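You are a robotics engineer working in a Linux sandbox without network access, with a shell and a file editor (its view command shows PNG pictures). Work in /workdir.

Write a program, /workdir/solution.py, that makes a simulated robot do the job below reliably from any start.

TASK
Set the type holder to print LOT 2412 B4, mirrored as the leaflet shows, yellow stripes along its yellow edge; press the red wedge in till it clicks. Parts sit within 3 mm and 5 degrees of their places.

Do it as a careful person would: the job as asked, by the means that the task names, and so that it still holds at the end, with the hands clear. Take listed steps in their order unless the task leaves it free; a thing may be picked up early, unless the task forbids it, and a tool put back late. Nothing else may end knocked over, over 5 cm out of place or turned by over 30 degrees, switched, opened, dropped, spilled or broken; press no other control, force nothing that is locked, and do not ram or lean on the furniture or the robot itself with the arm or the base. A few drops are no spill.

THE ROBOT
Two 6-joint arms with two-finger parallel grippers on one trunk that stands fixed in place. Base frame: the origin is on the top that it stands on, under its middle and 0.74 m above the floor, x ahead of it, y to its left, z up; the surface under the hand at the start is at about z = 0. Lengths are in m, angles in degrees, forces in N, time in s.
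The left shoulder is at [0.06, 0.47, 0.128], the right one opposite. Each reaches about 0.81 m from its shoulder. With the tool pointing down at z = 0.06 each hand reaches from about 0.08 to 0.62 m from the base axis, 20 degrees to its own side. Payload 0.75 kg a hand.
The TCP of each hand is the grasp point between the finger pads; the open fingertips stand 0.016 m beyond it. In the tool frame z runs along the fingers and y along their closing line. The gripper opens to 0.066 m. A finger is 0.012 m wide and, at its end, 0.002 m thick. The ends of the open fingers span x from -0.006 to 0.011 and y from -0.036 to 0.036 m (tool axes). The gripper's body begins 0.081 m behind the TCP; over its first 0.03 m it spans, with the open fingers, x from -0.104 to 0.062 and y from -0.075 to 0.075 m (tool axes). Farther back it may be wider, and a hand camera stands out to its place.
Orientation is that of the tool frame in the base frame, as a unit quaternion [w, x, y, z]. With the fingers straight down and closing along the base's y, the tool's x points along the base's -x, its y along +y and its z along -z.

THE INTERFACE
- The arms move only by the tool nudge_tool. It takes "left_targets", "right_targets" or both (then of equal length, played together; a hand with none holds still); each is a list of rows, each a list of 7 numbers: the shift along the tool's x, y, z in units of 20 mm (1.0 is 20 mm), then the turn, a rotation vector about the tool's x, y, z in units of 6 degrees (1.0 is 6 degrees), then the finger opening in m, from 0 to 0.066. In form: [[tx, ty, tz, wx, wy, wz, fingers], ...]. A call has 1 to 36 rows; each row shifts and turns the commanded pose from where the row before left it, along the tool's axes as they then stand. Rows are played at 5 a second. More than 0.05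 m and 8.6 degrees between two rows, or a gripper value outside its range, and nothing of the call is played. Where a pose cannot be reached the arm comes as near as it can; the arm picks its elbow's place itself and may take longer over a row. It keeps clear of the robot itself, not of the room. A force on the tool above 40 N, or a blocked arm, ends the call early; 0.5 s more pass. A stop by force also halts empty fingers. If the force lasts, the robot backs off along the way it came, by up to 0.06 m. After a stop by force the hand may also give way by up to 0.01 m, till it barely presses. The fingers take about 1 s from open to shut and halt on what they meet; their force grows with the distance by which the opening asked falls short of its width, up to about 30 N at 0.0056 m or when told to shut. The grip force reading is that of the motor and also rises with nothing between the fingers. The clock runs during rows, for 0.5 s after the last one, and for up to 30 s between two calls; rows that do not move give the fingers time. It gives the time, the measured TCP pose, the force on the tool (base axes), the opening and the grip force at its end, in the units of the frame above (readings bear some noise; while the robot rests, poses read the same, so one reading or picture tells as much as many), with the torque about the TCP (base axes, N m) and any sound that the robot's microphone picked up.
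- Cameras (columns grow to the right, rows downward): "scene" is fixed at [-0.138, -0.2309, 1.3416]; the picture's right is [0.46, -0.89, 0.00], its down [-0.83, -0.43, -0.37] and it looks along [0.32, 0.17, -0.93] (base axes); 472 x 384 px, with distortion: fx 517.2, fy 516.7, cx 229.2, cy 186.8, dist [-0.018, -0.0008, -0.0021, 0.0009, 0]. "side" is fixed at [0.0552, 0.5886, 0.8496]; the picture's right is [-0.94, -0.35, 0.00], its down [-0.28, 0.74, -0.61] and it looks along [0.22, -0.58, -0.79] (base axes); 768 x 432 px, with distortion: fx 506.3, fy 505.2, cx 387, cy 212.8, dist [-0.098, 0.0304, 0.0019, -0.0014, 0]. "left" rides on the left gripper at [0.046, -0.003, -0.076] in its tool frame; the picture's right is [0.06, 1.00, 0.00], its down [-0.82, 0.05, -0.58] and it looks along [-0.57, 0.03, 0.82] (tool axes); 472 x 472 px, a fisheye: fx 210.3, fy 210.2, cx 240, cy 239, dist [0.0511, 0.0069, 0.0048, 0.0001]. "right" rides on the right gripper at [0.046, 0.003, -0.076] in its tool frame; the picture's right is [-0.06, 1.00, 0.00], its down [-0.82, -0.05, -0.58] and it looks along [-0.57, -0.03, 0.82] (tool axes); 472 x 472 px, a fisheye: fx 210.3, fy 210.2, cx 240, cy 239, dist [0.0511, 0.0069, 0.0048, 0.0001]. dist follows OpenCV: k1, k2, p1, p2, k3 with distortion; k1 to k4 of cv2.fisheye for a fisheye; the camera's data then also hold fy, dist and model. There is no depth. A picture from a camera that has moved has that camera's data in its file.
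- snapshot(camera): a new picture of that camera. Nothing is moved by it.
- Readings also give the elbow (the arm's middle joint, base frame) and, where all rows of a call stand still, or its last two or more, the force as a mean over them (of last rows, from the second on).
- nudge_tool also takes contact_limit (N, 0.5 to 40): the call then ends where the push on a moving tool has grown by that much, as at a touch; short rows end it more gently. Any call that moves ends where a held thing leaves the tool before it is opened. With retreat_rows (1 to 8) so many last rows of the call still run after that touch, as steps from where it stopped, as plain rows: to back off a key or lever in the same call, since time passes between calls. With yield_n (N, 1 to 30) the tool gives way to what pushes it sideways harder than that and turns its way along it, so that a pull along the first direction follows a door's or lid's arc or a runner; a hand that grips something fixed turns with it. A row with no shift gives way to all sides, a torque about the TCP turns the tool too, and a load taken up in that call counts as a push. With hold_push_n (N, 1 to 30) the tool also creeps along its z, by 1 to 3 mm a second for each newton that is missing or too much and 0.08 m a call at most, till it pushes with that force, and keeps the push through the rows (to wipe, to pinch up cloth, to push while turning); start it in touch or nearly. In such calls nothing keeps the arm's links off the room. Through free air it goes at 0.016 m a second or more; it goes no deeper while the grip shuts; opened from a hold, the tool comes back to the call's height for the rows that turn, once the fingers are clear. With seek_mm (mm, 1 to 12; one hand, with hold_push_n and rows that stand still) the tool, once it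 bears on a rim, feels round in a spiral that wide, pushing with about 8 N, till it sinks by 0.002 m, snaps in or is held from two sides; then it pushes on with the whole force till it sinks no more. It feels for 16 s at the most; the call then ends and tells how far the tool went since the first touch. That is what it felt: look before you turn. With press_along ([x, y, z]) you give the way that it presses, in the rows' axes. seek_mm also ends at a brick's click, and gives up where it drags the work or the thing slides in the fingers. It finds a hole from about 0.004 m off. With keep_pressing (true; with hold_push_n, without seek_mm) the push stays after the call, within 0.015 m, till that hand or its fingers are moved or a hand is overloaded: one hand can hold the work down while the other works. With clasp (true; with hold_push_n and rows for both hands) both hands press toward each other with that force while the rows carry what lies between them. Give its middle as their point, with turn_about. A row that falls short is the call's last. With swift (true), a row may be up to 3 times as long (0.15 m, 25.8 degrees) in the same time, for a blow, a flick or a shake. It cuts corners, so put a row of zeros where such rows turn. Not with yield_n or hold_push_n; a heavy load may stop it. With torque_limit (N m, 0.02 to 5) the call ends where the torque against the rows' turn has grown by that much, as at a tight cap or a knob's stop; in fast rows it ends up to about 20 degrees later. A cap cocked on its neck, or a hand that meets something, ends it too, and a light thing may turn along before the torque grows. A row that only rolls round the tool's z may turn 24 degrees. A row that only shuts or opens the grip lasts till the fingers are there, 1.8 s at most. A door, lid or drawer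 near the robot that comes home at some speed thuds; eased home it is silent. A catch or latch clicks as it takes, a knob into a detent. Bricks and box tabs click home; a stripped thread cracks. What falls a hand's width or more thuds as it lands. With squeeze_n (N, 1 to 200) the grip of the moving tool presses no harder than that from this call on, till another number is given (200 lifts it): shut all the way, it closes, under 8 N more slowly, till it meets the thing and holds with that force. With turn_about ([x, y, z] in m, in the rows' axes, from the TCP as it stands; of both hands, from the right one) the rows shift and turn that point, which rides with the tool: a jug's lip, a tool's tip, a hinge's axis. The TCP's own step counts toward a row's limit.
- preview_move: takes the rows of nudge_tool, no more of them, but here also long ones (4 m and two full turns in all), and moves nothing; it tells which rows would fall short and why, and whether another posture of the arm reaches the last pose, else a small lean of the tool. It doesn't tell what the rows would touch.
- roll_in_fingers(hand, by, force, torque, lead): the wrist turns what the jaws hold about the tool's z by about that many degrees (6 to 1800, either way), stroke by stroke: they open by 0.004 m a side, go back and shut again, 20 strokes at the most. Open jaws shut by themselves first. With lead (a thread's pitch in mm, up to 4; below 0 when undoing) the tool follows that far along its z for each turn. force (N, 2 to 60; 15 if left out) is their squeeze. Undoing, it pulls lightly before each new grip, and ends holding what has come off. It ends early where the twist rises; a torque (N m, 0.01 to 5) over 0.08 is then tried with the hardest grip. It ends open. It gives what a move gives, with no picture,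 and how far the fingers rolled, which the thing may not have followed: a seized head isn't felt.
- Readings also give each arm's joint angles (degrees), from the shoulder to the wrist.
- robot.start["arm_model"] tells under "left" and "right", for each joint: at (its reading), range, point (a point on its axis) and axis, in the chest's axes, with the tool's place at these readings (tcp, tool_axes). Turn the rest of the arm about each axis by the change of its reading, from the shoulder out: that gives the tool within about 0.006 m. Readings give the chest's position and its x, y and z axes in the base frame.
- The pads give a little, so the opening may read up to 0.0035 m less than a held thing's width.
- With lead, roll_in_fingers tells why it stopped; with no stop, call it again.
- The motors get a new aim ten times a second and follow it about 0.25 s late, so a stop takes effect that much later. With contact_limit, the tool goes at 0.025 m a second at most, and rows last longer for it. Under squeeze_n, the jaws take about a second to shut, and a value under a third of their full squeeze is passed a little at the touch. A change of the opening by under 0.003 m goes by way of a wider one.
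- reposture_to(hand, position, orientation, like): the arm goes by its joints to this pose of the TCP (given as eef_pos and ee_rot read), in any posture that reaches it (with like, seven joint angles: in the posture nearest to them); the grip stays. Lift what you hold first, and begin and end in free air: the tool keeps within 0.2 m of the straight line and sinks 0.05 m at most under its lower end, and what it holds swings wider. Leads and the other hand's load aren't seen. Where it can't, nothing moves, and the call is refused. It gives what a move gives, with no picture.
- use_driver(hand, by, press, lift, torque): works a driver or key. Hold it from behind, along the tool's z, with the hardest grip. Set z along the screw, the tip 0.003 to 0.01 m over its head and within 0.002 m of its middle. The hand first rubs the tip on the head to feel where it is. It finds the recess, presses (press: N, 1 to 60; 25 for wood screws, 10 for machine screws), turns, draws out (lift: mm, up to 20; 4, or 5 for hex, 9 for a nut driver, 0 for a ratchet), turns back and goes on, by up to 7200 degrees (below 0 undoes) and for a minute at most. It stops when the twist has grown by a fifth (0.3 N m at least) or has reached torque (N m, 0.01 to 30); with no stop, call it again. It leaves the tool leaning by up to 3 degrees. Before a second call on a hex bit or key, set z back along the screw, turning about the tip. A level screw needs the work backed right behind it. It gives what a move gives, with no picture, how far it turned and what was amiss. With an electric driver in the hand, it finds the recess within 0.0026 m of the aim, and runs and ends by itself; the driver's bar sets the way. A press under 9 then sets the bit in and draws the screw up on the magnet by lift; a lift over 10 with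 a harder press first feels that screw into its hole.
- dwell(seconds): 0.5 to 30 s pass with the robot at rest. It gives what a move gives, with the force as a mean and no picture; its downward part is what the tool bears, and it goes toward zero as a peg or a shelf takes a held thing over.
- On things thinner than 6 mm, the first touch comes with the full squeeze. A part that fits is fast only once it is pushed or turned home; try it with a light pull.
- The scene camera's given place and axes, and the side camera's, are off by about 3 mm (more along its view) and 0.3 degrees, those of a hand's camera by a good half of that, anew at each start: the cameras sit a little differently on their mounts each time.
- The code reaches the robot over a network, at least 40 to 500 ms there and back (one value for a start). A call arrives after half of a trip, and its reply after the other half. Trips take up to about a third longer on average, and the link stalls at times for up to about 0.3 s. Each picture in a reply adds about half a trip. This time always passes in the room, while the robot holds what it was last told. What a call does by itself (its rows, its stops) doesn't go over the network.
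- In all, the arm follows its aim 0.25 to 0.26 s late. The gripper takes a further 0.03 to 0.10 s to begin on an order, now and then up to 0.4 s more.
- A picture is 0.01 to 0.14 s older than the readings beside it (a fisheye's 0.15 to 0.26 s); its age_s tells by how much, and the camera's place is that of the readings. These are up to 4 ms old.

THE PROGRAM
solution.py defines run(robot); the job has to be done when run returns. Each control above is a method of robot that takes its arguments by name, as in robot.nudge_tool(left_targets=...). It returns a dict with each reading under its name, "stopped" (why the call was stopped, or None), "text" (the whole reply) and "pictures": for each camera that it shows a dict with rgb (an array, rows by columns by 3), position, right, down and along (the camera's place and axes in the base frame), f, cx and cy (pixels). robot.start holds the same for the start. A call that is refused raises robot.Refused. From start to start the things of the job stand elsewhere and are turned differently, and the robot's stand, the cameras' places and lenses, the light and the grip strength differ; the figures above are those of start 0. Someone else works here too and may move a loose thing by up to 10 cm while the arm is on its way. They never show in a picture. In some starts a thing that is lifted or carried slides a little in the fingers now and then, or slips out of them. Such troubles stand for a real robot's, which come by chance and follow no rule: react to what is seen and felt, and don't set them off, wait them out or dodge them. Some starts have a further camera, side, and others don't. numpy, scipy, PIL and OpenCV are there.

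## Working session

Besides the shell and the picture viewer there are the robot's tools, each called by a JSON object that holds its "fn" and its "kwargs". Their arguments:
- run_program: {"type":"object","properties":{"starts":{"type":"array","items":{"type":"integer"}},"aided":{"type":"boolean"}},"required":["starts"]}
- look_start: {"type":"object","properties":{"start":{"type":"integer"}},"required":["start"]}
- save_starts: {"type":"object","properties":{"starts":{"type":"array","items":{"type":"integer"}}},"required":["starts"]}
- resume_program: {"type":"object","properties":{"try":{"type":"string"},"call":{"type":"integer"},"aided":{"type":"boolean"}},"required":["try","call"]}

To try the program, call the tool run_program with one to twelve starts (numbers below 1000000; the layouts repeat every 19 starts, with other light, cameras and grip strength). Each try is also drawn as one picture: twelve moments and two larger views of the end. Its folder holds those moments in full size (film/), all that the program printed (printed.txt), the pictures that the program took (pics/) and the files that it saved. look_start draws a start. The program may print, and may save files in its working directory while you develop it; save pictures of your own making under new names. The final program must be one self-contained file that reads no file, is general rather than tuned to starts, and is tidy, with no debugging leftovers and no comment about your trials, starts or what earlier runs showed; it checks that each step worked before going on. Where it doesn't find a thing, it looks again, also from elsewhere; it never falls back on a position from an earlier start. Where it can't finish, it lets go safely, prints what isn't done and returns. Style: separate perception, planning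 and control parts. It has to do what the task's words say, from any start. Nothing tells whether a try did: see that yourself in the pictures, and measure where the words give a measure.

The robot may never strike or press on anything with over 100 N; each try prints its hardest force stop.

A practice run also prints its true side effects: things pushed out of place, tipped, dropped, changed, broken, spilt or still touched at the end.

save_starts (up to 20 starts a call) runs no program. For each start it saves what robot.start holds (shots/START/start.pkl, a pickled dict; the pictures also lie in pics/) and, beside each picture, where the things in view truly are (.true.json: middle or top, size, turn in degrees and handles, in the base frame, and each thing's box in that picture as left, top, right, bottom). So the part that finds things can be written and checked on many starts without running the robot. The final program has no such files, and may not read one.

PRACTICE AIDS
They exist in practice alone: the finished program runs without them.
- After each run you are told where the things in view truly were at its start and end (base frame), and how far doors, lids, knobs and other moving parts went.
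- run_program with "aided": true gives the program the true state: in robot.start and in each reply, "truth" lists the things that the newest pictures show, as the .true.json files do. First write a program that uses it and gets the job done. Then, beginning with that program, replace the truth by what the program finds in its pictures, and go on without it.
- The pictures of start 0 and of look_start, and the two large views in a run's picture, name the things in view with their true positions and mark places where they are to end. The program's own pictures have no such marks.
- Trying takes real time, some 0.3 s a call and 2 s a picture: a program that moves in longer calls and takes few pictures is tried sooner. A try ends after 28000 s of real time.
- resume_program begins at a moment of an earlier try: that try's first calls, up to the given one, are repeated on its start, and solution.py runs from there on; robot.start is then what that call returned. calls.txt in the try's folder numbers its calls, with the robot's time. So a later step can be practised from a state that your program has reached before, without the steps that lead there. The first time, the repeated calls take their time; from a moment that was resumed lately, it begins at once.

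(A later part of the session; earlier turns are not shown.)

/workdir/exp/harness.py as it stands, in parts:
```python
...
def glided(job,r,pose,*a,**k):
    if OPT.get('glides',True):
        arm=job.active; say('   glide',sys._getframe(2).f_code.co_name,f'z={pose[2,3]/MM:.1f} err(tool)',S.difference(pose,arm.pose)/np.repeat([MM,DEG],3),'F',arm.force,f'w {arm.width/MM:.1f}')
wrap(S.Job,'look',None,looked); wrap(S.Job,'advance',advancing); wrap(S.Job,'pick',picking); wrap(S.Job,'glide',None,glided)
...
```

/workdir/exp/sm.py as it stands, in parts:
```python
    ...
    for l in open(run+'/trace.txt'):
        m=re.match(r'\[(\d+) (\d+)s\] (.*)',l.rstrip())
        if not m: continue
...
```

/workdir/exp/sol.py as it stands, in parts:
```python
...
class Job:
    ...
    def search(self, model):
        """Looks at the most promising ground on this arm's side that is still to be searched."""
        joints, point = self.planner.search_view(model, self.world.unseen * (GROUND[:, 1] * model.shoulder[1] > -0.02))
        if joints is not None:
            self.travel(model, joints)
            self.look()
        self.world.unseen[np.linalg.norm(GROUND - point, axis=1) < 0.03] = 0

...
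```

{"fn": "run_program", "kwargs": {"starts": [38,41,42,43,44,47,48,49,50,52,53,54], "aided": true}}

```text
start 38: the program ran to its end; ended at 868 s after 434 calls; force stops 0; side effects: none; picture: runs/017_start38/film.png
truly, at the start (base frame, m): type holder middle [0.285, -0.04, 0.011], turned -90.0 degrees; letter l type middle [0.034, -0.108, 0.011], turned 39.0 degrees; letter o type middle [0.032, 0.159, 0.011], turned 46.0 degrees; letter t type middle [0.492, 0.275, 0.011], turned -134.0 degrees; brass space middle [0.107, 0.14, 0.009], turned 82.0 degrees; figure two type middle [0.336, -0.19, 0.011], turned -111.0 degrees; figure four type middle [0.182, -0.097, 0.011], turned 58.0 degrees; figure one type middle [0.426, 0.372, 0.011], turned -110.0 degrees; figure two type middle [0.162, 0.0, 0.011], turned 155.0 degrees; brass space middle [0.444, 0.221, 0.009], turned 109.0 degrees; letter b type middle [0.143, 0.08, 0.011], turned -50.0 degrees; figure four type middle [0.378, 0.021, 0.011], turned 142.0 degrees; lock wedge middle [0.3, -0.325, 0.018], turned -104.0 degrees; figure seven type middle [0.293, 0.195, 0.016], turned -90.0 degrees; figure eight type middle [0.231, 0.155, 0.016], turned -90.0 degrees; type case middle [0.262, 0.215, 0.005], turned -90.0 degrees
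truly, at the end (base frame, m): type holder middle [0.285, -0.04, 0.011], turned -90.0 degrees; letter l type middle [0.247, -0.123, 0.025], turned -90.0 degrees; letter o type middle [0.247, -0.107, 0.025], turned -90.0 degrees; letter t type middle [0.247, -0.091, 0.025], turned -90.0 degrees; brass space middle [0.247, -0.004, 0.023], turned -90.0 degrees; figure two type middle [0.247, -0.065, 0.025], turned -90.0 degrees; figure four type middle [0.247, -0.049, 0.025], turned -90.0 degrees; figure one type middle [0.247, -0.033, 0.025], turned -90.0 degrees; figure two type middle [0.247, -0.017, 0.025], turned -90.0 degrees; brass space middle [0.247, -0.078, 0.023], turned 90.0 degrees; letter b type middle [0.247, 0.009, 0.025], turned -90.0 degrees; figure four type middle [0.247, 0.025, 0.025], turned -90.0 degrees; lock wedge middle [0.247, 0.043, 0.027], turned 90.0 degrees; figure five type middle [0.223, -0.357, 0.016], turned -85.0 degrees; type case middle [0.253, -0.334, 0.005], turned -85.0 degrees; figure three type middle [0.217, -0.277, 0.016], turned -85.0 degrees
[308] Trying again: the piece has left the fingers
[434] Done: the row is set and the wedge has clicked.
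[434] end real 1192s cpu 150s pics 106

start 41: the program ran to its end; ended at 738 s after 384 calls; force stops 0; side effects: none; picture: runs/017_start41/film.png
truly, at the start (base frame, m): type holder middle [0.377, 0.019, 0.011], turned 90.0 degrees; letter l type middle [0.172, -0.05, 0.011], turned 171.0 degrees; letter o type middle [0.275, 0.051, 0.011], turned 99.0 degrees; letter t type middle [0.481, 0.269, 0.011], turned 137.0 degrees; brass space middle [0.441, 0.375, 0.009], turned -110.0 degrees; figure two type middle [0.48, -0.091, 0.011], turned 113.0 degrees; figure four type middle [0.433, -0.359, 0.011], turned 87.0 degrees; figure one type middle [0.377, 0.451, 0.011], turned 43.0 degrees; figure two type middle [0.299, -0.442, 0.011], turned 115.0 degrees; brass space middle [0.218, 0.084, 0.009], turned 176.0 degrees; letter b type middle [0.107, 0.302, 0.011], turned -66.0 degrees; figure four type middle [0.169, -0.124, 0.011], turned 37.0 degrees; lock wedge middle [0.433, -0.313, 0.013], turned 179.0 degrees; figure three type middle [0.281, -0.185, 0.016], turned -90.0 degrees; figure five type middle [0.281, -0.265, 0.016], turned -90.0 degrees; type case middle [0.312, -0.245, 0.005], turned -90.0 degrees
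truly, at the end (base frame, m): type holder middle [0.377, 0.019, 0.011], turned 90.0 degrees; letter l type middle [0.414, 0.102, 0.025], turned 90.0 degrees; letter o type middle [0.414, 0.086, 0.025], turned 90.0 degrees; letter t type middle [0.414, 0.07, 0.025], turned 90.0 degrees; brass space middle [0.414, -0.017, 0.023], turned -90.0 degrees; figure two type middle [0.415, 0.044, 0.025], turned 90.0 degrees; figure four type middle [0.415, -0.046, 0.025], turned 90.0 degrees; figure one type middle [0.414, 0.012, 0.025], turned 90.0 degrees; figure two type middle [0.415, -0.004, 0.025], turned 90.0 degrees; brass space middle [0.414, 0.057, 0.023], turned -90.0 degrees; letter b type middle [0.415, -0.03, 0.025], turned 90.0 degrees; figure four type middle [0.415, 0.028, 0.025], turned 90.0 degrees; lock wedge middle [0.415, -0.063, 0.027], turned -89.0 degrees; figure five type middle [0.281, -0.265, 0.016], turned -90.0 degrees; type case middle [0.312, 0.265, 0.005], turned -90.0 degrees; figure seven type middle [0.343, 0.245, 0.016], turned -90.0 degrees
[384] Done: the row is set and the wedge has clicked.
[384] end real 1072s cpu 123s pics 100

start 42: the program ran to its end; ended at 1437 s after 763 calls; force stops 0; side effects: none; picture: runs/017_start42/film.png
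truly, at the start (base frame, m): type holder middle [0.327, 0.011, 0.011], turned -90.0 degrees; letter l type middle [0.317, -0.417, 0.011], turned 166.0 degrees; letter o type middle [0.433, 0.298, 0.011], turned 148.0 degrees; letter t type middle [0.215, 0.114, 0.011], turned -115.0 degrees; brass space middle [0.143, 0.004, 0.009], turned -85.0 degrees; figure two type middle [0.187, 0.041, 0.011], turned -84.0 degrees; figure four type middle [0.415, -0.125, 0.011], turned -144.0 degrees; figure one type middle [0.221, 0.408, 0.011], turned 30.0 degrees; figure two type middle [0.44, -0.335, 0.011], turned 78.0 degrees; brass space middle [0.418, 0.148, 0.009], turned 94.0 degrees; letter b type middle [0.431, 0.071, 0.011], turned -78.0 degrees; figure four type middle [0.463, -0.197, 0.011], turned 162.0 degrees; lock wedge middle [0.198, -0.353, 0.013], turned -152.0 degrees; figure three type middle [0.281, -0.185, 0.016], turned -90.0 degrees; type case middle [0.312, -0.245, 0.005], turned -90.0 degrees; figure five type middle [0.281, -0.265, 0.016], turned -90.0 degrees
truly, at the end (base frame, m): type holder middle [0.328, -0.003, 0.011], turned -89.0 degrees; letter l type middle [0.291, -0.086, 0.025], turned -89.0 degrees; letter o type middle [0.291, -0.067, 0.022], turned 92.0 degrees; letter t type middle [0.291, -0.048, 0.025], turned -90.0 degrees; brass space middle [0.29, 0.054, 0.019], turned 98.0 degrees; figure two type middle [0.29, -0.022, 0.025], turned -90.0 degrees; figure four type middle [0.415, -0.125, 0.011], turned -144.0 degrees; figure one type middle [0.29, 0.016, 0.025], turned -90.0 degrees; figure two type middle [0.29, 0.032, 0.025], turned -90.0 degrees; brass space middle [0.291, -0.035, 0.023], turned -90.0 degrees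; letter b type middle [0.29, 0.049, 0.035], turned -90.0 degrees; figure four type middle [0.29, -0.003, 0.022], turned -9.0 degrees; lock wedge middle [0.198, -0.353, 0.013], turned -152.0 degrees; figure eight type middle [0.281, 0.205, 0.016], turned -90.0 degrees; figure seven type middle [0.343, 0.245, 0.016], turned -90.0 degrees; type case middle [0.312, 0.265, 0.005], turned -90.0 degrees
[204] Trying again: the piece does not go into the holder
[240] Trying again: the right arm did not get there (held back)
[305] Trying again: the fingers do not get round the piece
[435] Trying again: the piece does not go into the holder
[547] Trying again: the piece does not go into the holder
[763] Trying again: 'B' does not stand in its slot
[763] STOP maxset
[763] end real 1984s cpu 211s pics 165

start 43: the program ran to its end; ended at 869 s after 419 calls; force stops 0; side effects: none; picture: runs/017_start43/film.png
truly, at the start (base frame, m): type holder middle [0.33, 0.008, 0.011], turned -177.0 degrees; letter l type middle [0.087, -0.114, 0.011], turned -138.0 degrees; letter o type middle [0.305, 0.104, 0.011], turned 82.0 degrees; letter t type middle [0.201, 0.315, 0.008], turned 38.0 degrees; brass space middle [0.107, 0.212, 0.009], turned 60.0 degrees; figure two type middle [0.397, -0.277, 0.016], turned 179.0 degrees; figure four type middle [0.386, -0.437, 0.011], turned 166.0 degrees; figure one type middle [0.447, 0.223, 0.011], turned -39.0 degrees; figure two type middle [0.323, -0.358, 0.011], turned -133.0 degrees; brass space middle [0.196, 0.105, 0.009], turned 21.0 degrees; letter b type middle [0.134, 0.06, 0.011], turned 12.0 degrees; figure four type middle [0.401, -0.361, 0.011], turned 145.0 degrees; lock wedge middle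 [0.134, -0.306, 0.013], turned -175.0 degrees; figure five type middle [0.327, -0.224, 0.016], turned -93.0 degrees; type case middle [0.359, -0.205, 0.005], turned -93.0 degrees; figure eight type middle [0.281, 0.205, 0.016], turned -90.0 degrees
truly, at the end (base frame, m): type holder middle [0.33, 0.007, 0.011], turned -177.0 degrees; letter l type middle [0.245, 0.04, 0.025], turned -177.0 degrees; letter o type middle [0.261, 0.041, 0.025], turned -177.0 degrees; letter t type middle [0.277, 0.042, 0.025], turned -177.0 degrees; brass space middle [0.364, 0.046, 0.023], turned -177.0 degrees; figure two type middle [0.351, 0.046, 0.025], turned -177.0 degrees; figure four type middle [0.319, 0.044, 0.025], turned -177.0 degrees; figure one type middle [0.335, 0.045, 0.025], turned -177.0 degrees; figure two type middle [0.303, 0.043, 0.025], turned -177.0 degrees; brass space middle [0.29, 0.043, 0.023], turned -177.0 degrees; letter b type middle [0.377, 0.047, 0.025], turned -177.0 degrees; figure four type middle [0.393, 0.048, 0.025], turned -177.0 degrees; lock wedge middle [0.41, 0.049, 0.027], turned 3.0 degrees; type case middle [0.312, 0.265, 0.005], turned -90.0 degrees; figure seven type middle [0.343, 0.245, 0.016], turned -90.0 degrees; figure five type middle [0.327, -0.224, 0.016], turned -93.0 degrees
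[419] Done: the row is set and the wedge has clicked.
[419] end real 1139s cpu 133s pics 103

start 44: the program ran to its end; ended at 798 s after 407 calls; force stops 0; side effects: none; picture: runs/017_start44/film.png
truly, at the start (base frame, m): type holder middle [0.318, -0.057, 0.011], turned -103.0 degrees; letter l type middle [0.194, -0.412, 0.011], turned -23.0 degrees; letter o type middle [0.137, 0.027, 0.011], turned 103.0 degrees; letter t type middle [0.401, 0.359, 0.011], turned 114.0 degrees; brass space middle [0.418, 0.315, 0.009], turned -144.0 degrees; figure two type middle [0.136, -0.05, 0.011], turned 37.0 degrees; figure four type middle [0.183, -0.094, 0.011], turned -158.0 degrees; figure one type middle [0.119, 0.325, 0.011], turned -174.0 degrees; figure two type middle [0.369, -0.209, 0.011], turned -161.0 degrees; brass space middle [0.121, 0.117, 0.009], turned 140.0 degrees; letter b type middle [0.412, 0.13, 0.011], turned -72.0 degrees; figure four type middle [0.159, -0.324, 0.011], turned -176.0 degrees; lock wedge middle [0.278, -0.373, 0.018], turned -47.0 degrees; figure seven type middle [0.293, 0.195, 0.016], turned -90.0 degrees; figure eight type middle [0.231, 0.155, 0.016], turned -90.0 degrees; figure three type middle [0.231, -0.235, 0.016], turned -90.0 degrees
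truly, at the end (base frame, m): type holder middle [0.318, -0.057, 0.011], turned -103.0 degrees; letter l type middle [0.263, -0.129, 0.025], turned -103.0 degrees; letter o type middle [0.266, -0.113, 0.025], turned -103.0 degrees; letter t type middle [0.27, -0.098, 0.025], turned -103.0 degrees; brass space middle [0.291, -0.013, 0.023], turned 76.0 degrees; figure two type middle [0.276, -0.072, 0.025], turned -103.0 degrees; figure four type middle [0.28, -0.057, 0.025], turned -103.0 degrees; figure one type middle [0.283, -0.041, 0.025], turned -103.0 degrees; figure two type middle [0.287, -0.026, 0.025], turned -104.0 degrees; brass space middle [0.273, -0.085, 0.023], turned -103.0 degrees; letter b type middle [0.294, -0.001, 0.025], turned -103.0 degrees; figure four type middle [0.297, 0.015, 0.025], turned -103.0 degrees; lock wedge middle [0.301, 0.032, 0.027], turned 76.0 degrees; figure five type middle [0.231, -0.315, 0.016], turned -90.0 degrees; type case middle [0.262, -0.295, 0.005], turned -90.0 degrees; desk calendar middle [0.597, -0.48, 0.065], turned -105.0 degrees
[95] Trying again: the fingers do not get round the piece
[407] Done: the row is set and the wedge has clicked.
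[407] end real 1117s cpu 125s pics 98

start 47: the program ran to its end; ended at 713 s after 509 calls; force stops 0; side effects: none; picture: runs/017_start47/film.png
truly, at the start (base frame, m): type holder middle [0.194, -0.021, 0.011], turned -152.0 degrees; letter l type middle [0.391, -0.104, 0.011], turned -104.0 degrees; letter o type middle [0.289, 0.218, 0.016], turned -54.0 degrees; letter t type middle [0.236, 0.41, 0.011], turned -156.0 degrees; brass space middle [0.12, 0.264, 0.009], turned -81.0 degrees; figure two type middle [0.395, 0.013, 0.011], turned -134.0 degrees; figure four type middle [0.195, -0.168, 0.011], turned -47.0 degrees; figure one type middle [0.232, 0.307, 0.011], turned 172.0 degrees; figure two type middle [0.31, -0.48, 0.011], turned 143.0 degrees; brass space middle [0.19, 0.232, 0.009], turned -15.0 degrees; letter b type middle [0.393, 0.341, 0.011], turned 32.0 degrees; figure four type middle [0.117, -0.334, 0.011], turned 120.0 degrees; lock wedge middle [0.351, -0.353, 0.013], turned 23.0 degrees; figure seven type middle [0.372, 0.187, 0.016], turned -90.0 degrees; type case middle [0.341, 0.207, 0.005], turned -90.0 degrees; figure eight type middle [0.31, 0.147, 0.016], turned -90.0 degrees
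truly, at the end (base frame, m): type holder middle [0.194, -0.021, 0.011], turned -152.0 degrees; letter l type middle [0.103, -0.026, 0.025], turned -152.0 degrees; letter o type middle [0.117, -0.019, 0.025], turned -152.0 degrees; letter t type middle [0.131, -0.012, 0.025], turned -152.0 degrees; brass space middle [0.143, -0.005, 0.023], turned 28.0 degrees; figure two type middle [0.197, 0.023, 0.025], turned -152.0 degrees; figure four type middle [0.169, 0.008, 0.025], turned -152.0 degrees; figure one type middle [0.183, 0.016, 0.025], turned -152.0 degrees; figure two type middle [0.154, 0.001, 0.025], turned -152.0 degrees; brass space middle [0.208, 0.029, 0.023], turned 28.0 degrees; letter b type middle [0.22, 0.035, 0.025], turned -152.0 degrees; figure four type middle [0.234, 0.042, 0.025], turned -152.0 degrees; lock wedge middle [0.249, 0.051, 0.027], turned 27.0 degrees; figure five type middle [0.231, -0.315, 0.016], turned -90.0 degrees; type case middle [0.262, -0.295, 0.005], turned -90.0 degrees; desk calendar middle [0.597, -0.48, 0.065], turned -105.0 degrees
[509] Done: the row is set and the wedge has clicked.
[509] end real 1084s cpu 134s pics 104

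start 48: the program ran to its end; ended at 755 s after 404 calls; force stops 0; side effects: none; picture: runs/017_start48/film.png
truly, at the start (base frame, m): type holder middle [0.264, -0.003, 0.011], turned -7.0 degrees; letter l type middle [0.45, 0.098, 0.011], turned 75.0 degrees; letter o type middle [0.172, 0.229, 0.011], turned -113.0 degrees; letter t type middle [0.069, 0.312, 0.011], turned -74.0 degrees; brass space middle [0.527, 0.197, 0.009], turned -35.0 degrees; figure two type middle [0.455, -0.001, 0.011], turned -174.0 degrees; figure four type middle [0.412, -0.377, 0.011], turned 104.0 degrees; figure one type middle [0.37, 0.293, 0.016], turned -19.0 degrees; figure two type middle [0.412, -0.072, 0.011], turned -53.0 degrees; brass space middle [0.195, 0.29, 0.009], turned -16.0 degrees; letter b type middle [0.278, 0.113, 0.011], turned 6.0 degrees; figure four type middle [0.394, 0.103, 0.011], turned -60.0 degrees; lock wedge middle [0.427, -0.17, 0.013], turned -177.0 degrees; figure eight type middle [0.282, 0.215, 0.016], turned -90.0 degrees; figure seven type middle [0.345, 0.255, 0.016], turned -90.0 degrees; type case middle [0.314, 0.275, 0.005], turned -90.0 degrees
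truly, at the end (base frame, m): type holder middle [0.264, -0.003, 0.011], turned -7.0 degrees; letter l type middle [0.341, -0.051, 0.025], turned -7.0 degrees; letter o type middle [0.326, -0.049, 0.025], turned -7.0 degrees; letter t type middle [0.31, -0.047, 0.025], turned -7.0 degrees; brass space middle [0.223, -0.036, 0.023], turned -7.0 degrees; figure two type middle [0.236, -0.037, 0.025], turned -7.0 degrees; figure four type middle [0.268, -0.042, 0.025], turned -7.0 degrees; figure one type middle [0.252, -0.039, 0.025], turned -7.0 degrees; figure two type middle [0.284, -0.043, 0.025], turned -7.0 degrees; brass space middle [0.297, -0.045, 0.023], turned 173.0 degrees; letter b type middle [0.21, -0.034, 0.025], turned -7.0 degrees; figure four type middle [0.194, -0.032, 0.025], turned -7.0 degrees; lock wedge middle [0.177, -0.03, 0.027], turned -7.0 degrees; type case middle [0.314, 0.275, 0.005], turned -90.0 degrees; figure five type middle [0.281, -0.265, 0.016], turned -90.0 degrees; figure seven type middle [0.345, 0.255, 0.016], turned -90.0 degrees
[404] Done: the row is set and the wedge has clicked.
[404] end real 1073s cpu 130s pics 98

start 49: the program ran to its end; ended at 727 s after 368 calls; force stops 0; side effects: none; picture: runs/017_start49/film.png
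truly, at the start (base frame, m): type holder middle [0.334, 0.06, 0.011], turned -90.0 degrees; letter l type middle [0.392, -0.077, 0.011], turned 94.0 degrees; letter o type middle [0.234, -0.016, 0.011], turned 36.0 degrees; letter t type middle [0.407, 0.265, 0.011], turned -174.0 degrees; brass space middle [0.125, 0.118, 0.009], turned -105.0 degrees; figure two type middle [0.28, -0.337, 0.011], turned 112.0 degrees; figure four type middle [0.422, -0.161, 0.011], turned -67.0 degrees; figure one type middle [0.272, 0.297, 0.016], turned -23.0 degrees; figure two type middle [0.128, -0.077, 0.011], turned 157.0 degrees; brass space middle [0.252, 0.451, 0.009], turned -155.0 degrees; letter b type middle [0.17, 0.149, 0.011], turned 146.0 degrees; figure four type middle [0.19, 0.022, 0.011], turned 17.0 degrees; lock wedge middle [0.357, -0.386, 0.013], turned 163.0 degrees; figure seven type middle [0.343, 0.295, 0.016], turned -90.0 degrees; figure eight type middle [0.281, 0.255, 0.016], turned -90.0 degrees; leaflet middle [0.549, 0.12, 0.133], turned -95.0 degrees
truly, at the end (base frame, m): type holder middle [0.334, 0.06, 0.011], turned -90.0 degrees; letter l type middle [0.297, -0.023, 0.025], turned -90.0 degrees; letter o type middle [0.297, -0.007, 0.025], turned -90.0 degrees; letter t type middle [0.297, 0.009, 0.025], turned -90.0 degrees; brass space middle [0.297, 0.096, 0.023], turned -90.0 degrees; figure two type middle [0.297, 0.083, 0.025], turned -90.0 degrees; figure four type middle [0.297, 0.125, 0.025], turned -90.0 degrees; figure one type middle [0.297, 0.067, 0.025], turned -90.0 degrees; figure two type middle [0.297, 0.035, 0.025], turned -90.0 degrees; brass space middle [0.297, 0.022, 0.023], turned -90.0 degrees; letter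 b type middle [0.297, 0.109, 0.025], turned -90.0 degrees; figure four type middle [0.297, 0.051, 0.025], turned -90.0 degrees; lock wedge middle [0.297, 0.143, 0.027], turned -90.0 degrees; type case middle [0.312, 0.315, 0.005], turned -90.0 degrees; figure seven type middle [0.343, 0.295, 0.016], turned -90.0 degrees; figure eight type middle [0.281, 0.255, 0.016], turned -90.0 degrees
[45] Trying again: the fingers do not get round the piece
[59] Trying again: the fingers do not get round the piece
[368] Done: the row is set and the wedge has clicked.
[368] end real 1048s cpu 132s pics 97

start 50: the program ran to its end; ended at 944 s after 457 calls; force stops 0; side effects: none; picture: runs/017_start50/film.png
truly, at the start (base frame, m): type holder middle [0.342, 0.068, 0.011], turned -57.0 degrees; letter l type middle [0.183, -0.319, 0.011], turned -68.0 degrees; letter o type middle [0.485, 0.32, 0.011], turned 55.0 degrees; letter t type middle [0.451, 0.252, 0.011], turned -8.0 degrees; brass space middle [0.122, 0.155, 0.009], turned -146.0 degrees; figure two type middle [0.206, -0.098, 0.011], turned 10.0 degrees; figure four type middle [0.188, 0.024, 0.011], turned -29.0 degrees; figure one type middle [0.213, 0.487, 0.011], turned -178.0 degrees; figure two type middle [0.437, -0.218, 0.011], turned 85.0 degrees; brass space middle [0.225, 0.333, 0.009], turned -170.0 degrees; letter b type middle [0.133, 0.269, 0.011], turned -127.0 degrees; figure four type middle [0.474, -0.172, 0.011], turned 94.0 degrees; lock wedge middle [0.103, -0.109, 0.013], turned -4.0 degrees; figure three type middle [0.281, -0.135, 0.016], turned -90.0 degrees; figure seven type middle [0.343, 0.295, 0.016], turned -90.0 degrees; type case middle [0.312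, 0.315, 0.005], turned -90.0 degrees
truly, at the end (base frame, m): type holder middle [0.342, 0.068, 0.011], turned -57.0 degrees; letter l type middle [0.355, -0.022, 0.025], turned -57.0 degrees; letter o type middle [0.347, -0.009, 0.025], turned -57.0 degrees; letter t type middle [0.338, 0.005, 0.025], turned -57.0 degrees; brass space middle [0.331, 0.016, 0.023], turned 123.0 degrees; figure two type middle [0.324, 0.027, 0.025], turned -57.0 degrees; figure four type middle [0.315, 0.04, 0.025], turned -57.0 degrees; figure one type middle [0.306, 0.053, 0.025], turned -57.0 degrees; figure two type middle [0.298, 0.067, 0.025], turned -57.0 degrees; brass space middle [0.291, 0.078, 0.023], turned -57.0 degrees; letter b type middle [0.284, 0.089, 0.025], turned -57.0 degrees; figure four type middle [0.275, 0.102, 0.025], turned -57.0 degrees; lock wedge middle [0.266, 0.117, 0.027], turned -57.0 degrees; type case middle [0.312, 0.315, 0.005], turned -90.0 degrees; figure seven type middle [0.343, 0.295, 0.016], turned -90.0 degrees; figure eight type middle [0.281, 0.255, 0.016], turned -90.0 degrees
[457] Done: the row is set and the wedge has clicked.
[457] end real 1213s cpu 128s pics 107

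start 52: the program ran to its end; ended at 860 s after 494 calls; force stops 0; side effects: none; picture: runs/017_start52/film.png
truly, at the start (base frame, m): type holder middle [0.335, 0.01, 0.011], turned -90.0 degrees; letter l type middle [0.184, -0.053, 0.011], turned -22.0 degrees; letter o type middle [0.418, 0.162, 0.008], turned -155.0 degrees; letter t type middle [0.088, 0.141, 0.011], turned 4.0 degrees; brass space middle [0.231, 0.062, 0.009], turned -142.0 degrees; figure two type middle [0.422, -0.172, 0.011], turned -65.0 degrees; figure four type middle [0.16, -0.347, 0.011], turned 92.0 degrees; figure one type middle [0.095, 0.067, 0.011], turned 84.0 degrees; figure two type middle [0.201, -0.124, 0.011], turned -2.0 degrees; brass space middle [0.17, 0.02, 0.009], turned -119.0 degrees; letter b type middle [0.241, 0.422, 0.011], turned 91.0 degrees; figure four type middle [0.357, -0.19, 0.016], turned -54.0 degrees; lock wedge middle [0.432, -0.033, 0.013], turned -177.0 degrees; figure three type middle [0.281, -0.185, 0.016], turned -90.0 degrees; figure five type middle [0.281, -0.265, 0.016], turned -90.0 degrees; type case middle [0.312, -0.245, 0.005], turned -90.0 degrees
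truly, at the end (base frame, m): type holder middle [0.334, 0.01, 0.011], turned -90.0 degrees; letter l type middle [0.297, -0.073, 0.025], turned -90.0 degrees; letter o type middle [0.297, -0.057, 0.025], turned -90.0 degrees; letter t type middle [0.297, -0.041, 0.025], turned -90.0 degrees; brass space middle [0.297, -0.028, 0.023], turned 90.0 degrees; figure two type middle [0.297, 0.033, 0.025], turned -90.0 degrees; figure four type middle [0.297, 0.075, 0.025], turned -90.0 degrees; figure one type middle [0.297, 0.017, 0.025], turned -90.0 degrees; figure two type middle [0.297, -0.015, 0.025], turned -90.0 degrees; brass space middle [0.297, 0.046, 0.023], turned 90.0 degrees; letter b type middle [0.297, 0.059, 0.025], turned -90.0 degrees; figure four type middle [0.297, 0.001, 0.025], turned -90.0 degrees; lock wedge middle [0.297, 0.092, 0.027], turned -90.0 degrees; figure five type middle [0.281, -0.265, 0.016], turned -90.0 degrees; type case middle [0.312, 0.265, 0.005], turned -90.0 degrees; figure seven type middle [0.343, 0.245, 0.016], turned -90.0 degrees
[157] Trying again: the piece has left the fingers
[494] Done: the row is set and the wedge has clicked.
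[494] end real 1210s cpu 174s pics 110

start 53: the program ran to its end; ended at 969 s after 521 calls; force stops 0; side effects: none; picture: runs/017_start53/film.png
truly, at the start (base frame, m): type holder middle [0.335, -0.09, 0.011], turned -90.0 degrees; letter l type middle [0.202, -0.106, 0.011], turned 14.0 degrees; letter o type middle [0.367, 0.102, 0.016], turned 26.0 degrees; letter t type middle [0.124, 0.305, 0.011], turned 113.0 degrees; brass space middle [0.325, 0.313, 0.009], turned 128.0 degrees; figure two type middle [0.46, -0.231, 0.011], turned 104.0 degrees; figure four type middle [0.499, -0.42, 0.011], turned 128.0 degrees; figure one type middle [0.237, -0.004, 0.011], turned -150.0 degrees; figure two type middle [0.431, -0.127, 0.011], turned -62.0 degrees; brass space middle [0.512, 0.165, 0.009], turned 109.0 degrees; letter b type middle [0.435, 0.141, 0.011], turned -169.0 degrees; figure four type middle [0.436, -0.024, 0.011], turned -73.0 degrees; lock wedge middle [0.197, -0.426, 0.013], turned -153.0 degrees; figure eight type middle [0.281, 0.105, 0.016], turned -90.0 degrees; figure seven type middle [0.343, 0.145, 0.016], turned -90.0 degrees; type case middle [0.312, 0.165, 0.005], turned -90.0 degrees
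truly, at the end (base frame, m): type holder middle [0.335, -0.09, 0.011], turned -90.0 degrees; letter l type middle [0.297, -0.173, 0.025], turned -90.0 degrees; letter o type middle [0.297, -0.157, 0.025], turned -90.0 degrees; letter t type middle [0.297, -0.141, 0.025], turned -90.0 degrees; brass space middle [0.297, -0.128, 0.023], turned -90.0 degrees; figure two type middle [0.296, -0.061, 0.022], turned -112.0 degrees; figure four type middle [0.297, -0.099, 0.025], turned -90.0 degrees; figure one type middle [0.297, -0.083, 0.025], turned -90.0 degrees; figure two type middle [0.297, -0.115, 0.025], turned -90.0 degrees; brass space middle [0.297, -0.053, 0.039], turned -89.0 degrees; letter b type middle [0.297, -0.039, 0.025], turned -90.0 degrees; figure four type middle [0.297, -0.023, 0.025], turned -90.0 degrees; lock wedge middle [0.297, -0.007, 0.027], turned 90.0 degrees; figure five type middle [0.281, -0.365, 0.016], turned -90.0 degrees; type case middle [0.312, -0.345, 0.005], turned -90.0 degrees; figure three type middle [0.281, -0.285, 0.016], turned -90.0 degrees
[74] Trying again: the fingers do not get round the piece
[361] Trying again: 'space' does not stand in its slot
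[474] Trying again: the right arm did not get there (out of reach)
[521] Not done: '2' does not stand right
[521] end real 1431s cpu 186s pics 129

start 54: the program ran to its end; ended at 656 s after 353 calls; force stops 0; side effects: none; picture: runs/017_start54/film.png
truly, at the start (base frame, m): type holder middle [0.165, -0.017, 0.011], turned 92.0 degrees; letter l type middle [0.393, 0.121, 0.011], turned -99.0 degrees; letter o type middle [0.197, 0.135, 0.011], turned -72.0 degrees; letter t type middle [0.431, 0.274, 0.011], turned -32.0 degrees; brass space middle [0.344, 0.06, 0.009], turned 150.0 degrees; figure two type middle [0.343, -0.031, 0.011], turned -115.0 degrees; figure four type middle [0.427, -0.226, 0.011], turned 117.0 degrees; figure one type middle [0.169, 0.285, 0.011], turned -140.0 degrees; figure two type middle [0.439, -0.312, 0.011], turned 30.0 degrees; brass space middle [0.109, 0.129, 0.009], turned 102.0 degrees; letter b type middle [0.384, 0.013, 0.011], turned 64.0 degrees; figure four type middle [0.304, -0.099, 0.011], turned 145.0 degrees; lock wedge middle [0.17, -0.172, 0.013], turned -134.0 degrees; figure three type middle [0.281, -0.185, 0.016], turned -90.0 degrees; type case middle [0.312, -0.245, 0.005], turned -90.0 degrees; figure five type middle [0.281, -0.265, 0.016], turned -90.0 degrees
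truly, at the end (base frame, m): type holder middle [0.165, -0.017, 0.011], turned 92.0 degrees; letter l type middle [0.198, 0.067, 0.025], turned 92.0 degrees; letter o type middle [0.199, 0.051, 0.025], turned 92.0 degrees; letter t type middle [0.2, 0.035, 0.025], turned 92.0 degrees; brass space middle [0.201, 0.022, 0.023], turned 92.0 degrees; figure two type middle [0.201, 0.009, 0.025], turned 92.0 degrees; figure four type middle [0.205, -0.081, 0.025], turned 92.0 degrees; figure one type middle [0.202, -0.023, 0.025], turned 92.0 degrees; figure two type middle [0.203, -0.039, 0.025], turned 92.0 degrees; brass space middle [0.204, -0.052, 0.023], turned 92.0 degrees; letter b type middle [0.204, -0.065, 0.025], turned 92.0 degrees; figure four type middle [0.202, -0.007, 0.025], turned 92.0 degrees; lock wedge middle [0.206, -0.098, 0.027], turned -88.0 degrees; figure five type middle [0.281, -0.265, 0.016], turned -90.0 degrees; type case middle [0.312, 0.265, 0.005], turned -90.0 degrees; type case middle [0.312, -0.245, 0.005], turned -90.0 degrees
[353] Done: the row is set and the wedge has clicked.
[353] end real 977s cpu 127s pics 95
```

```bash
cd /workdir; python3 exp/sm.py 017_start38 017_start42 017_start52 017_start53; grep -n "pick" runs/017_start42/trace.txt | grep -v glide | head -8 | cut -c1-150
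```

```text
017_start38 survey 16[] (0) 36:LR24 (1) 53:LR12>put (5) 79:LR0 (6) 105:OL12 (6) 131:TL12>put (4) 149:TR0 (6) 173:spaceL12 (6) 199:2R0 (6) 225:4R0 (6) 248:1L0 (6) 272:2L0 (6) 297:spaceL0 <308 TEXT stopped in row 7 (left hand): the held thing left the tool; the c> <308 Trying again: the piece has left the fingers> (4) 312:space:endL34>put (4) 329:spaceL0 (6) 352:BL0 (6) 380:4L0 (6) 404:wedgeR0 snap <434 Done: the row is set and the wedge has clicked.> <434 end real 1192s cpu 150s pics 106> Fmax 11 [[-0.3, 0.2, 0.8], [0.7, 1.1, 1.5], [-1.8, -0.4, 0.5]] 

017_start42 survey 17[] (0) 36:LR0 (6) 63:OL0>put (4) 81:OR0 (6) 105:TL0 row:+X row:+X <204 Trying again: the piece does not go into the holder> (19) 214:TR0 <240 Trying again: the right arm did not get there (held back)> (6) 241:spaceL0 row:+X+ row:+X+ row:+X+ row:+X++ (6) 266:2L0 row:+X?? row:+X+? row:?X+? row:+X+++ (6) 291:4R0 <305 Trying again: the fingers do not get round the piece> (4) 306:4R0 row:+X+?? row:+X++++ (6) 334:1L0 row:?X+++? row:+X+??? row:??+?X? row:??+?X? row:+X+??? row:??+?X? row:??+?X? row:+X+??? row:??+?X? row:??+?X? row:+X+??? row:??+?X? row:??+?X? <435 Trying again: the piece does not go into the holder> (19) 444:1L0 row:?X++XX row:??++XX row:??++XX row:?X++XX row:??++XX row:??++XX row:?X++XX row:??++XX row:??++XX row:?X++XX row:??++XX row:?X++XX row:?X++XX row:??++XX row:??++XX <547 Trying again: the piece does not go into the holder> (19) 556:1L0 row:?X++XX row:??++XX row:??++XX row:?X+++X row:??+++X row:??+++X row:?X+++X row:??+++X row:??+++X row:?X+++X+ (12) 617:2R12 row:???++X+ row:???++X+ row:???++X? row:??+++X++ (7) 646:spaceL0 row:???++X++ row:????+X++ row:????+X+? row:???++XXX row:???++XXX row:????+XXX SLIDE#146[0.3 0.2 -14.2]0/5 row:???++XXX SLIDE#147[1.3 -0.5 -16.2]0/6 row:????+XXX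 SLIDE#148[0.9 -0.8 -16.0]1/6 row:???++X+? SLIDE#149[0.8 -0.8 -15.3]0/5 row:???++X++ SLIDE#150[1.4 -0.6 -15.8]0/5 row:????+X++ SLIDE#151[1.1 -0.7 -15.6]1/4 row:????+X+? row:??+++X++X row:?????X++? row:?X+++X++? row:???++X++? (18) 722:BL0 row:???++X++? row:?????X++? row:????+X++? SLIDE#161[1.2 -1.1 -6.8]1/2 row:????+X++? row:???+XXXX+X row:?????XXX?X row:+XX+XXXXXX row:????+XXX?X <763 Trying again: 'B' does not stand in its slot> <763 STOP maxset> <763 end real 1984s cpu 211s pics 165> Fmax 35 [[-0.8, 0.1, 1.1], [-0.5, 0.5, 1.3], [-14.5, -1.4, 0.2]] 

017_start52 survey 22['O'] (0) 48:LR0 (7) 145:None:sideL0>put <157 TEXT stopped in row 8 (left hand): the held thing left the tool; the c> <157 Trying again: the piece has left the fingers> (5) 169:None:sideR34>put (2) 178:None:sideR34>put (4) 197:OR0 (6) 220:TL0 (6) 245:spaceL0 (7) 273:2R0 (6) 301:4R0 (6) 327:1L12 (6) 353:2R12 (8) 384:spaceL0 (7) 411:BL0 (6) 436:4R12 (6) 464:wedgeR24 snap <494 Done: the row is set and the wedge has clicked.> <494 end real 1210s cpu 174s pics 110> Fmax 11 [[-0.6, 0.3, 0.8], [-0.3, 0.3, 1.2], [-1.8, -0.8, 0.6]] 

017_start53 survey 18[] (0) 38:LR0 (6) 61:OR24 <74 Trying again: the fingers do not get round the piece> (4) 75:OL0>put (4) 93:OR0 (6) 117:TL24 (6) 143:spaceL24 (6) 166:2R0 (6) 191:4R0 (6) 214:1R0 (6) 237:2R24 (6) 261:spaceL12 row:?++++++X row:??+++++X row:??+++++X SLIDE#83[0.0 0.5 -18.3]1/0 row:?++++++X SLIDE#84[0.6 0.6 -18.5]1/1 row:???++++X SLIDE#85[0.8 -0.2 -17.8]1/1 row:??+++++X SLIDE#86[0.4 -1.3 -19.7]0/0 row:?++++++X SLIDE#87[0.1 -0.9 -19.5]0/0 row:??+++++X SLIDE#88[0.1 -1.0 -21.3]1/1 row:???++++X SLIDE#89[-0.6 -0.5 -21.5]0/0 row:?++++++X SLIDE#90[-1.2 -0.7 -21.6]0/1 row:???++++X SLIDE#91[-0.8 -0.9 -22.1]1/1 row:???++++X row:?++++++XX row:????+++XX row:?++?+++XX row:?????++XX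 <361 Trying again: 'space' does not stand in its slot> (21) 363:space:sideR34>put SLIDE#98[-0.7 0.3 0.2]68/158 (4) 383:spaceR0 SLIDE#102[0.5 1.3 -0.3]0/179 row:??+++++X SLIDE#103[-0.0 1.3 -1.0]1/175 row:???++++X SLIDE#104[-0.6 1.0 -0.9]0/178 row:???++++X SLIDE#105[0.2 0.8 -13.2]1/180 row:???++++X row:??+++++X+ (7) 411:BL0 row:?????++X? row:??????+X+ row:????+++X++ (6) 436:4L24 row:+++?+++X++ row:????+++X++ row:????+++X+? row:+++?+++X+++ (6) 466:wedgeR0 <474 TEXT None ["right hand out of reach, approached as far as the arm can:> <474 Trying again: the right arm did not get there (out of reach)> (1) 481:wedgeR12 row:????+++X++? row:??????+X++? snap row:????+++X++++ row:+++++++X++++ row:+++++++X++++ row:????+++X++++ row:+++++++X++++ row:?????++X++++ <521 Not done: '2' does not stand right> <521 end real 1431s cpu 186s pics 129> Fmax 22 [[-0.8, 0.1, 1.0], [-0.9, 1.0, 1.6], [-21.4, -0.7, 1.0]] 

20:[36 97s] pick L [314.7 -418.1 -0.1 169.3] right lean 0 swing 0 open 42 cost 0.0 -> slot
46:[63 149s] pick O [434.3 296.7 -1.1 147.7] left lean 0 swing 0 open 30 cost 0.9 -> [200.0 -80.0 0.0 -30.0] tilt 0
64:[81 190s] pick O [201.2 -81.4 -0.3 -30.0] right lean 0 swing 0 open 42 cost 0.0 -> slot
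92:[105 237s] pick T [215.5 114.0 -0.1 -115.9] left lean 0 swing 0 open 42 cost 0.2 -> slot
212:[214 430s] pick T [200.6 -61.1 0.9 0.9] right lean 0 swing 0 open 42 cost 0.0 -> slot
242:[241 485s] pick space [418.5 147.5 -2.3 94.4] left lean 0 swing 0 open 42 cost 0.0 -> slot
271:[266 533s] pick 2 [187.3 40.9 0.1 -84.6] left lean 0 swing 0 open 42 cost 0.7 -> slot
301:[291 578s] pick 4 [461.6 -197.0 -2.6 163.0] right lean 0 swing 0 open 42 cost 0.0 -> slot
```

```bash
cd /workdir && cat > exp/tr.py <<'E'
# tr.py RUN first last [pattern to drop]: trace lines between two call numbers
import sys,re
for l in open(f'/workdir/runs/{sys.argv[1]}/trace.txt'):
    m=re.match(r'\[(\d+) (\d+)s\] (.*)',l.rstrip())
    if m and int(sys.argv[2])<=int(m.group(1))<=int(sys.argv[3]) and not (len(sys.argv)>4 and re.search(sys.argv[4],l)):
        print(m.group(1),re.sub(r'\s+',' ',m.group(3)).replace('err(tool)','e').replace('glide ','')[:200])
E
python3 exp/tr.py 017_start53 262 345
```

```text
264  approach z=47.6 e [1.4 1.9 -0.8 -0.0 -0.0 -0.2] F [0.4 -1.2 1.3] w 41.8
265 look#75 as_pla l [509 171 49] d=0.7/0.20 B,space
266  pick z=37.5 e [0.7 -0.3 0.4 0.1 -0.0 0.0] F [0.7 -0.5 1.8] w 41.8
267  pick z=29.5 e [-0.8 0.1 1.6 -0.2 -0.1 0.0] F [-1.6 2.2 1.0] w 41.8
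268  pick z=23.5 e [-1.5 0.1 0.6 -0.6 -0.4 -0.0] F [-2.4 1.0 1.3] w 41.8
269 look#76 as_pla l [509 174 23] d=0.7/0.20 B,space
270  fingers 0 -> 26.8
270 forget space [512.7 165.4 -2.2 108.8]
271  rise z=85.0 e [0.2 -0.7 2.2 0.1 0.4 0.1] F [0.6 -0.3 -2.7] w 26.8
273 look#77 look_a l [302 -40 87] d=0.4/0.15 7,8,4 H[297.2 -90.1 0.0 -90.2] load seat[3.5 0.3 27.0] p11 inH[-40.9 4.8 61.7 -179.4] err[-1.0 0.6 -1.2] tilt 1/1
273  row ?+++++++ [0.0 0.0 0.0 0.0 -0.5 0.0 -0.5 -1.0]
274  insert z=67.9 e [-1.5 0.8 0.4 -0.2 -0.1 0.0] F [0.3 -0.5 1.0] w 26.8
275  insert z=58.9 e [-1.3 0.5 0.2 -0.0 -0.2 0.1] F [-0.5 -0.4 0.5] w 26.8
276  insert z=51.9 e [-0.6 0.1 0.6 -0.2 -0.3 0.0] F [-0.7 0.6 -0.1] w 26.8
277 look#78 look_a l [298 -40 51] d=0.4/0.15 8 H[297.1 -89.9 0.0 -90.1] load seat[3.7 0.2 27.6] p11 inH[-40.7 0.3 24.8 179.6] err[0.3 1.3 -1.1] tilt 0/1
277  row ???+++++ [0.0 0.0 0.0 0.0 0.0 0.0 -0.5 -1.0]
278  insert z=49.9 e [-1.0 0.3 3.4 -0.2 -0.1 0.0] F [2.3 -4.3 -1.1] w 26.8
279  lower z=43.4 e [0.9 -0.9 -2.5 0.2 0.1 -0.0] F [-0.1 1.6 0.2] w 26.8
280  lower z=40.8 e [2.0 -0.2 -4.2 0.3 0.2 -0.0] F [0.9 0.5 0.7] w 26.8
281  lower z=38.9 e [2.1 -0.2 -4.7 0.2 0.2 0.2] F [-0.4 -0.1 2.2] w 26.8
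282  insert z=41.2 e [1.2 -0.2 -1.4 0.2 0.2 0.2] F [-1.2 2.3 0.8] w 26.8
283  lower z=41.2 e [1.0 -0.5 -4.8 0.3 0.2 -0.0] F [-2.0 5.1 -0.9] w 26.8
284  lower z=37.7 e [2.2 -0.5 -7.1 0.3 0.4 -0.0] F [-2.9 6.7 4.4] w 26.8
285  lower z=34.2 e [3.0 -0.3 -10.2 0.3 0.4 -0.0] F [-2.6 6.3 7.2] w 26.8
286 look#79 look_a l [298 -46 45] d=0.4/0.15 8 H[297.0 -89.8 0.0 -90.1] load seat[3.8 0.3 27.2] p11 inH[-34.6 1.1 18.9 179.9] err[0.3 1.0 -1.0] tilt 1/1
286  row ??++++++ [0.0 0.0 0.5 0.0 0.5 1.0 1.0 1.0]
287  rise z=85.0 e [0.1 -0.1 1.8 0.2 -0.2 -0.1] F [0.2 -0.8 -1.2] w 26.8
289 look#80 look_a l [295 -41 84] d=0.4/0.15 8,4 H[297.2 -89.8 0.0 -90.1] load seat[3.8 0.2 26.8] p10 inH[-39.8 -2.3 58.2 -179.9] err[0.1 1.7 -0.7] tilt 0/1
289  row ?++++++X [0.0 0.0 0.0 0.0 -0.5 -1.0 -2.5 1.0]
290  insert z=67.8 e [3.2 0.3 -7.6 -0.0 0.8 0.1] F [-0.1 -0.5 1.2] w 26.8
291  insert z=58.8 e [0.6 -0.5 -1.9 -0.1 0.6 -0.2] F [0.1 0.0 12.1] w 26.8
292  insert z=51.8 e [2.2 -0.6 -8.7 0.3 0.5 -0.2] F [-1.3 3.6 12.2] w 26.8
293 look#81 look_a l [298 -42 61] d=0.4/0.15 8 H[297.0 -89.7 0.0 -90.2] load seat[4.1 0.2 26.8] p10 inH[-38.5 1.0 35.2 -179.9] err[0.4 0.9 -0.7] tilt 1/1
293  row ??+++++X [0.0 0.0 0.0 0.0 -0.5 -1.0 -2.5 1.0]
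294  insert z=49.2 e [4.3 -1.5 -9.2 0.4 1.1 0.4] F [-2.4 3.8 19.0] w 26.8
295  lower z=42.7 e [5.5 -1.3 -12.1 0.6 1.3 -0.4] F [-1.8 4.7 21.8] w 26.8
296 look#82 look_a l [299 -44 56] d=0.4/0.15 8 H[297.0 -89.6 0.0 -90.1] load seat[4.6 0.6 21.2] p9 inH[-36.8 1.1 35.8 -179.8] err[1.0 1.1 -0.1] tilt 2/0
296  row ??+++++X [0.0 0.0 0.0 0.0 -0.5 -1.0 -2.5 1.0]
297  insert z=37.2 e [5.7 -2.1 -13.2 0.9 1.5 -0.7] F [-0.3 1.4 21.7] w 26.8
298  insert z=37.2 e [3.5 -3.2 -5.9 0.6 0.9 -0.5] F [2.2 -2.3 17.9] w 26.8
299  insert z=37.2 e [3.4 -4.4 -5.7 0.6 0.9 -0.5] F [3.3 -4.8 19.1] w 26.8
300  insert z=37.2 e [3.2 -5.6 -5.3 0.6 0.8 -0.5] F [3.8 -5.0 18.1] w 26.8
301  insert z=37.2 e [2.9 -0.9 -4.4 0.6 0.9 -0.5] F [1.4 -4.9 20.0] w 26.7
302  insert z=37.2 e [2.5 -0.1 -2.5 0.1 0.1 -0.3] F [-4.4 7.3 15.6] w 24.9
303  insert z=37.2 e [2.6 1.4 -2.4 0.2 0.4 -0.3] F [-2.1 1.8 20.0] w 24.9
304  insert z=37.2 e [3.5 2.6 -2.4 -0.0 0.1 -0.2] F [-5.6 7.5 15.4] w 24.8
305  rise z=85.0 e [-8.3 -4.7 20.0 -0.4 -2.2 -1.0] F [-0.5 1.6 -1.9] w 24.8
306  rise z=85.0 e [-0.3 -0.3 5.8 -0.2 -0.4 -0.1] F [0.5 -0.2 -1.8] w 24.8
308 look#83 look_a l [296 -41 84] d=0.4/0.15 8,4 H[297.0 -89.7 0.0 -90.1] load seat[4.4 0.8 23.3] p10 inH[-41.0 -1.6 61.6 -179.8] err[0.0 0.5 -18.3] tilt 1/0 SLIDE
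308  row ?++++++X [0.0 0.0 0.0 0.0 -0.5 -1.0 -2.5 1.0]
309  insert z=64.2 e [-0.2 -0.2 -4.9 0.2 0.3 0.2] F [0.5 -2.1 0.8] w 24.8
310  insert z=55.2 e [0.5 -1.3 -1.3 0.5 0.4 -0.5] F [0.6 -0.4 2.1] w 24.8
311  insert z=48.2 e [0.1 -1.3 -1.3 0.2 0.2 0.3] F [0.4 0.1 4.1] w 24.8
312 look#84 look_a l [299 -41 49] d=0.4/0.14 8 H[297.1 -89.8 0.0 -90.1] load seat[4.3 1.2 24.0] p9 inH[-40.3 0.6 26.4 -179.8] err[0.6 0.6 -18.5] tilt 1/1 SLIDE
312  row ???++++X [0.0 0.0 0.0 0.0 -0.5 -1.0 -2.5 1.0]
313  insert z=46.5 e [1.4 -1.2 -2.7 0.1 0.3 -0.1] F [-2.3 4.5 2.0] w 24.8
314  lower z=40.0 e [3.4 -4.3 -6.5 1.0 0.7 0.2] F [3.4 -0.3 8.5] w 24.8
315 look#85 look_a l [303 -44 47] d=0.4/0.14 8 H[297.2 -89.5 0.0 -90.2] load seat[4.6 1.8 23.0] p9 inH[-37.0 4.0 25.1 180.0] err[0.8 -0.2 -17.8] tilt 1/1 SLIDE
315  row ??+++++X [0.0 0.0 0.0 0.0 -0.5 -1.0 -2.5 1.0]
316  insert z=39.0 e [2.1 -2.8 -2.6 0.5 0.5 -0.1] F [1.9 -3.5 12.7] w 24.8
317  insert z=39.0 e [1.5 -3.4 -3.2 0.4 0.4 -0.0] F [3.8 -5.2 5.0] w 24.8
318  insert z=39.0 e [1.4 -3.4 -3.4 0.3 0.2 -0.1] F [1.7 -0.3 2.7] w 24.8
319  insert z=39.0 e [1.7 -3.6 -3.4 0.5 0.1 -0.3] F [3.8 -2.8 5.0] w 24.8
320  insert z=39.0 e [1.6 -0.2 -2.9 0.2 0.5 0.0] F [-0.5 2.2 8.8] w 24.8
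321  insert z=39.0 e [1.9 1.1 -2.9 -0.0 0.1 0.2] F [-2.0 3.2 5.1] w 24.8
322  insert z=39.0 e [2.2 2.2 -2.9 -0.1 0.4 0.2] F [-1.2 0.2 9.0] w 24.8
323  insert z=39.0 e [2.8 3.2 -2.3 -0.3 -0.1 0.3] F [-4.6 6.6 4.3] w 24.8
324  rise z=85.0 e [-4.3 -1.9 10.0 -0.2 -1.2 -0.4] F [-0.4 0.0 -3.0] w 24.8
325  rise z=85.0 e [-0.5 0.3 0.5 0.0 0.0 0.0] F [-0.1 -0.6 -2.4] w 24.8
327 look#86 look_a l [297 -42 85] d=0.4/0.14 8,4 H[297.1 -89.9 0.0 -90.1] load seat[4.1 2.6 24.5] p9 inH[-39.6 -3.4 61.2 179.9] err[0.4 -1.3 -19.7] tilt 0/0 SLIDE
327  row ?++++++X [0.0 0.0 0.0 0.0 -0.5 -1.0 -2.0 1.0]
328  insert z=65.5 e [1.3 -1.0 -6.4 0.2 0.5 0.3] F [-0.5 0.2 0.5] w 24.8
329  insert z=56.5 e [-0.4 0.3 0.9 0.2 0.1 -0.1] F [-1.6 3.4 -0.6] w 24.8
330  insert z=49.5 e [0.9 -0.3 -0.5 0.2 0.2 -0.0] F [-0.5 0.9 0.7] w 24.8
331 look#87 look_a l [300 -43 50] d=0.4/0.14 8 H[297.1 -89.7 0.0 -90.1] load seat[3.8 2.8 24.9] p9 inH[-38.8 0.1 26.4 -180.0] err[0.1 -0.9 -19.5] tilt 0/0 SLIDE
331  row ??+++++X [0.0 0.0 0.0 0.0 -0.5 -1.0 -2.0 1.0]
332  insert z=47.5 e [-1.2 0.4 0.8 -0.3 -0.3 0.0] F [-0.3 0.0 -0.5] w 24.8
333  lower z=41.0 e [1.1 -0.9 -0.9 0.1 0.1 0.0] F [0.7 0.6 5.6] w 24.8
334  insert z=38.8 e [1.6 -0.1 -2.9 0.1 0.1 0.2] F [0.6 1.4 5.6] w 24.8
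335  lower z=38.8 e [1.8 -2.5 -3.3 0.4 0.3 0.2] F [-2.1 5.5 -0.8] w 24.8
336  lower z=35.3 e [2.9 -2.9 -5.7 0.5 0.6 0.2] F [0.7 0.4 12.6] w 24.8
337 look#88 look_a l [304 -48 41] d=0.4/0.14 8 H[297.1 -89.6 0.0 -90.1] load seat[3.6 2.7 25.6] p9 inH[-33.8 4.1 16.6 179.9] err[0.1 -1.0 -21.3] tilt 1/1 SLIDE
337  row ???++++X [0.0 0.0 0.0 0.0 0.0 0.0 0.0 1.0]
338  rise z=85.0 e [-0.2 0.5 4.8 0.0 -0.3 0.1] F [0.2 -0.6 -2.5] w 24.8
340 look#89 look_a l [299 -41 85] d=0.4/0.14 8,4 H[297.1 -89.7 0.0 -90.1] load seat[3.5 2.8 25.8] p9 inH[-41.6 -0.5 60.4 -179.9] err[-0.6 -0.5 -21.5] tilt 0/0 SLIDE
340  row ?++++++X [0.0 0.0 0.0 0.0 0.0 0.0 -0.5 1.0]
341  insert z=67.0 e [3.0 -0.9 -5.6 0.2 1.0 0.0] F [0.4 -0.5 1.2] w 24.8
342  insert z=58.0 e [0.4 -0.5 0.3 0.1 -0.1 0.0] F [0.9 0.1 0.6] w 24.8
343  insert z=51.0 e [0.3 -0.0 0.3 -0.0 -0.3 0.4] F [0.7 -0.1 0.9] w 24.8
344 look#90 look_a l [300 -42 51] d=0.4/0.14 8 H[297.1 -89.7 0.0 -90.1] load seat[3.3 2.2 26.2] p9 inH[-40.3 0.3 25.3 179.9] err[-1.2 -0.7 -21.6] tilt 0/1 SLIDE
344  row ???++++X [0.0 0.0 0.0 0.0 0.0 0.0 -0.5 1.0]
345  insert z=48.9 e [0.4 0.5 0.4 -0.2 0.1 -0.2] F [2.0 -4.9 -0.2] w 24.8
```

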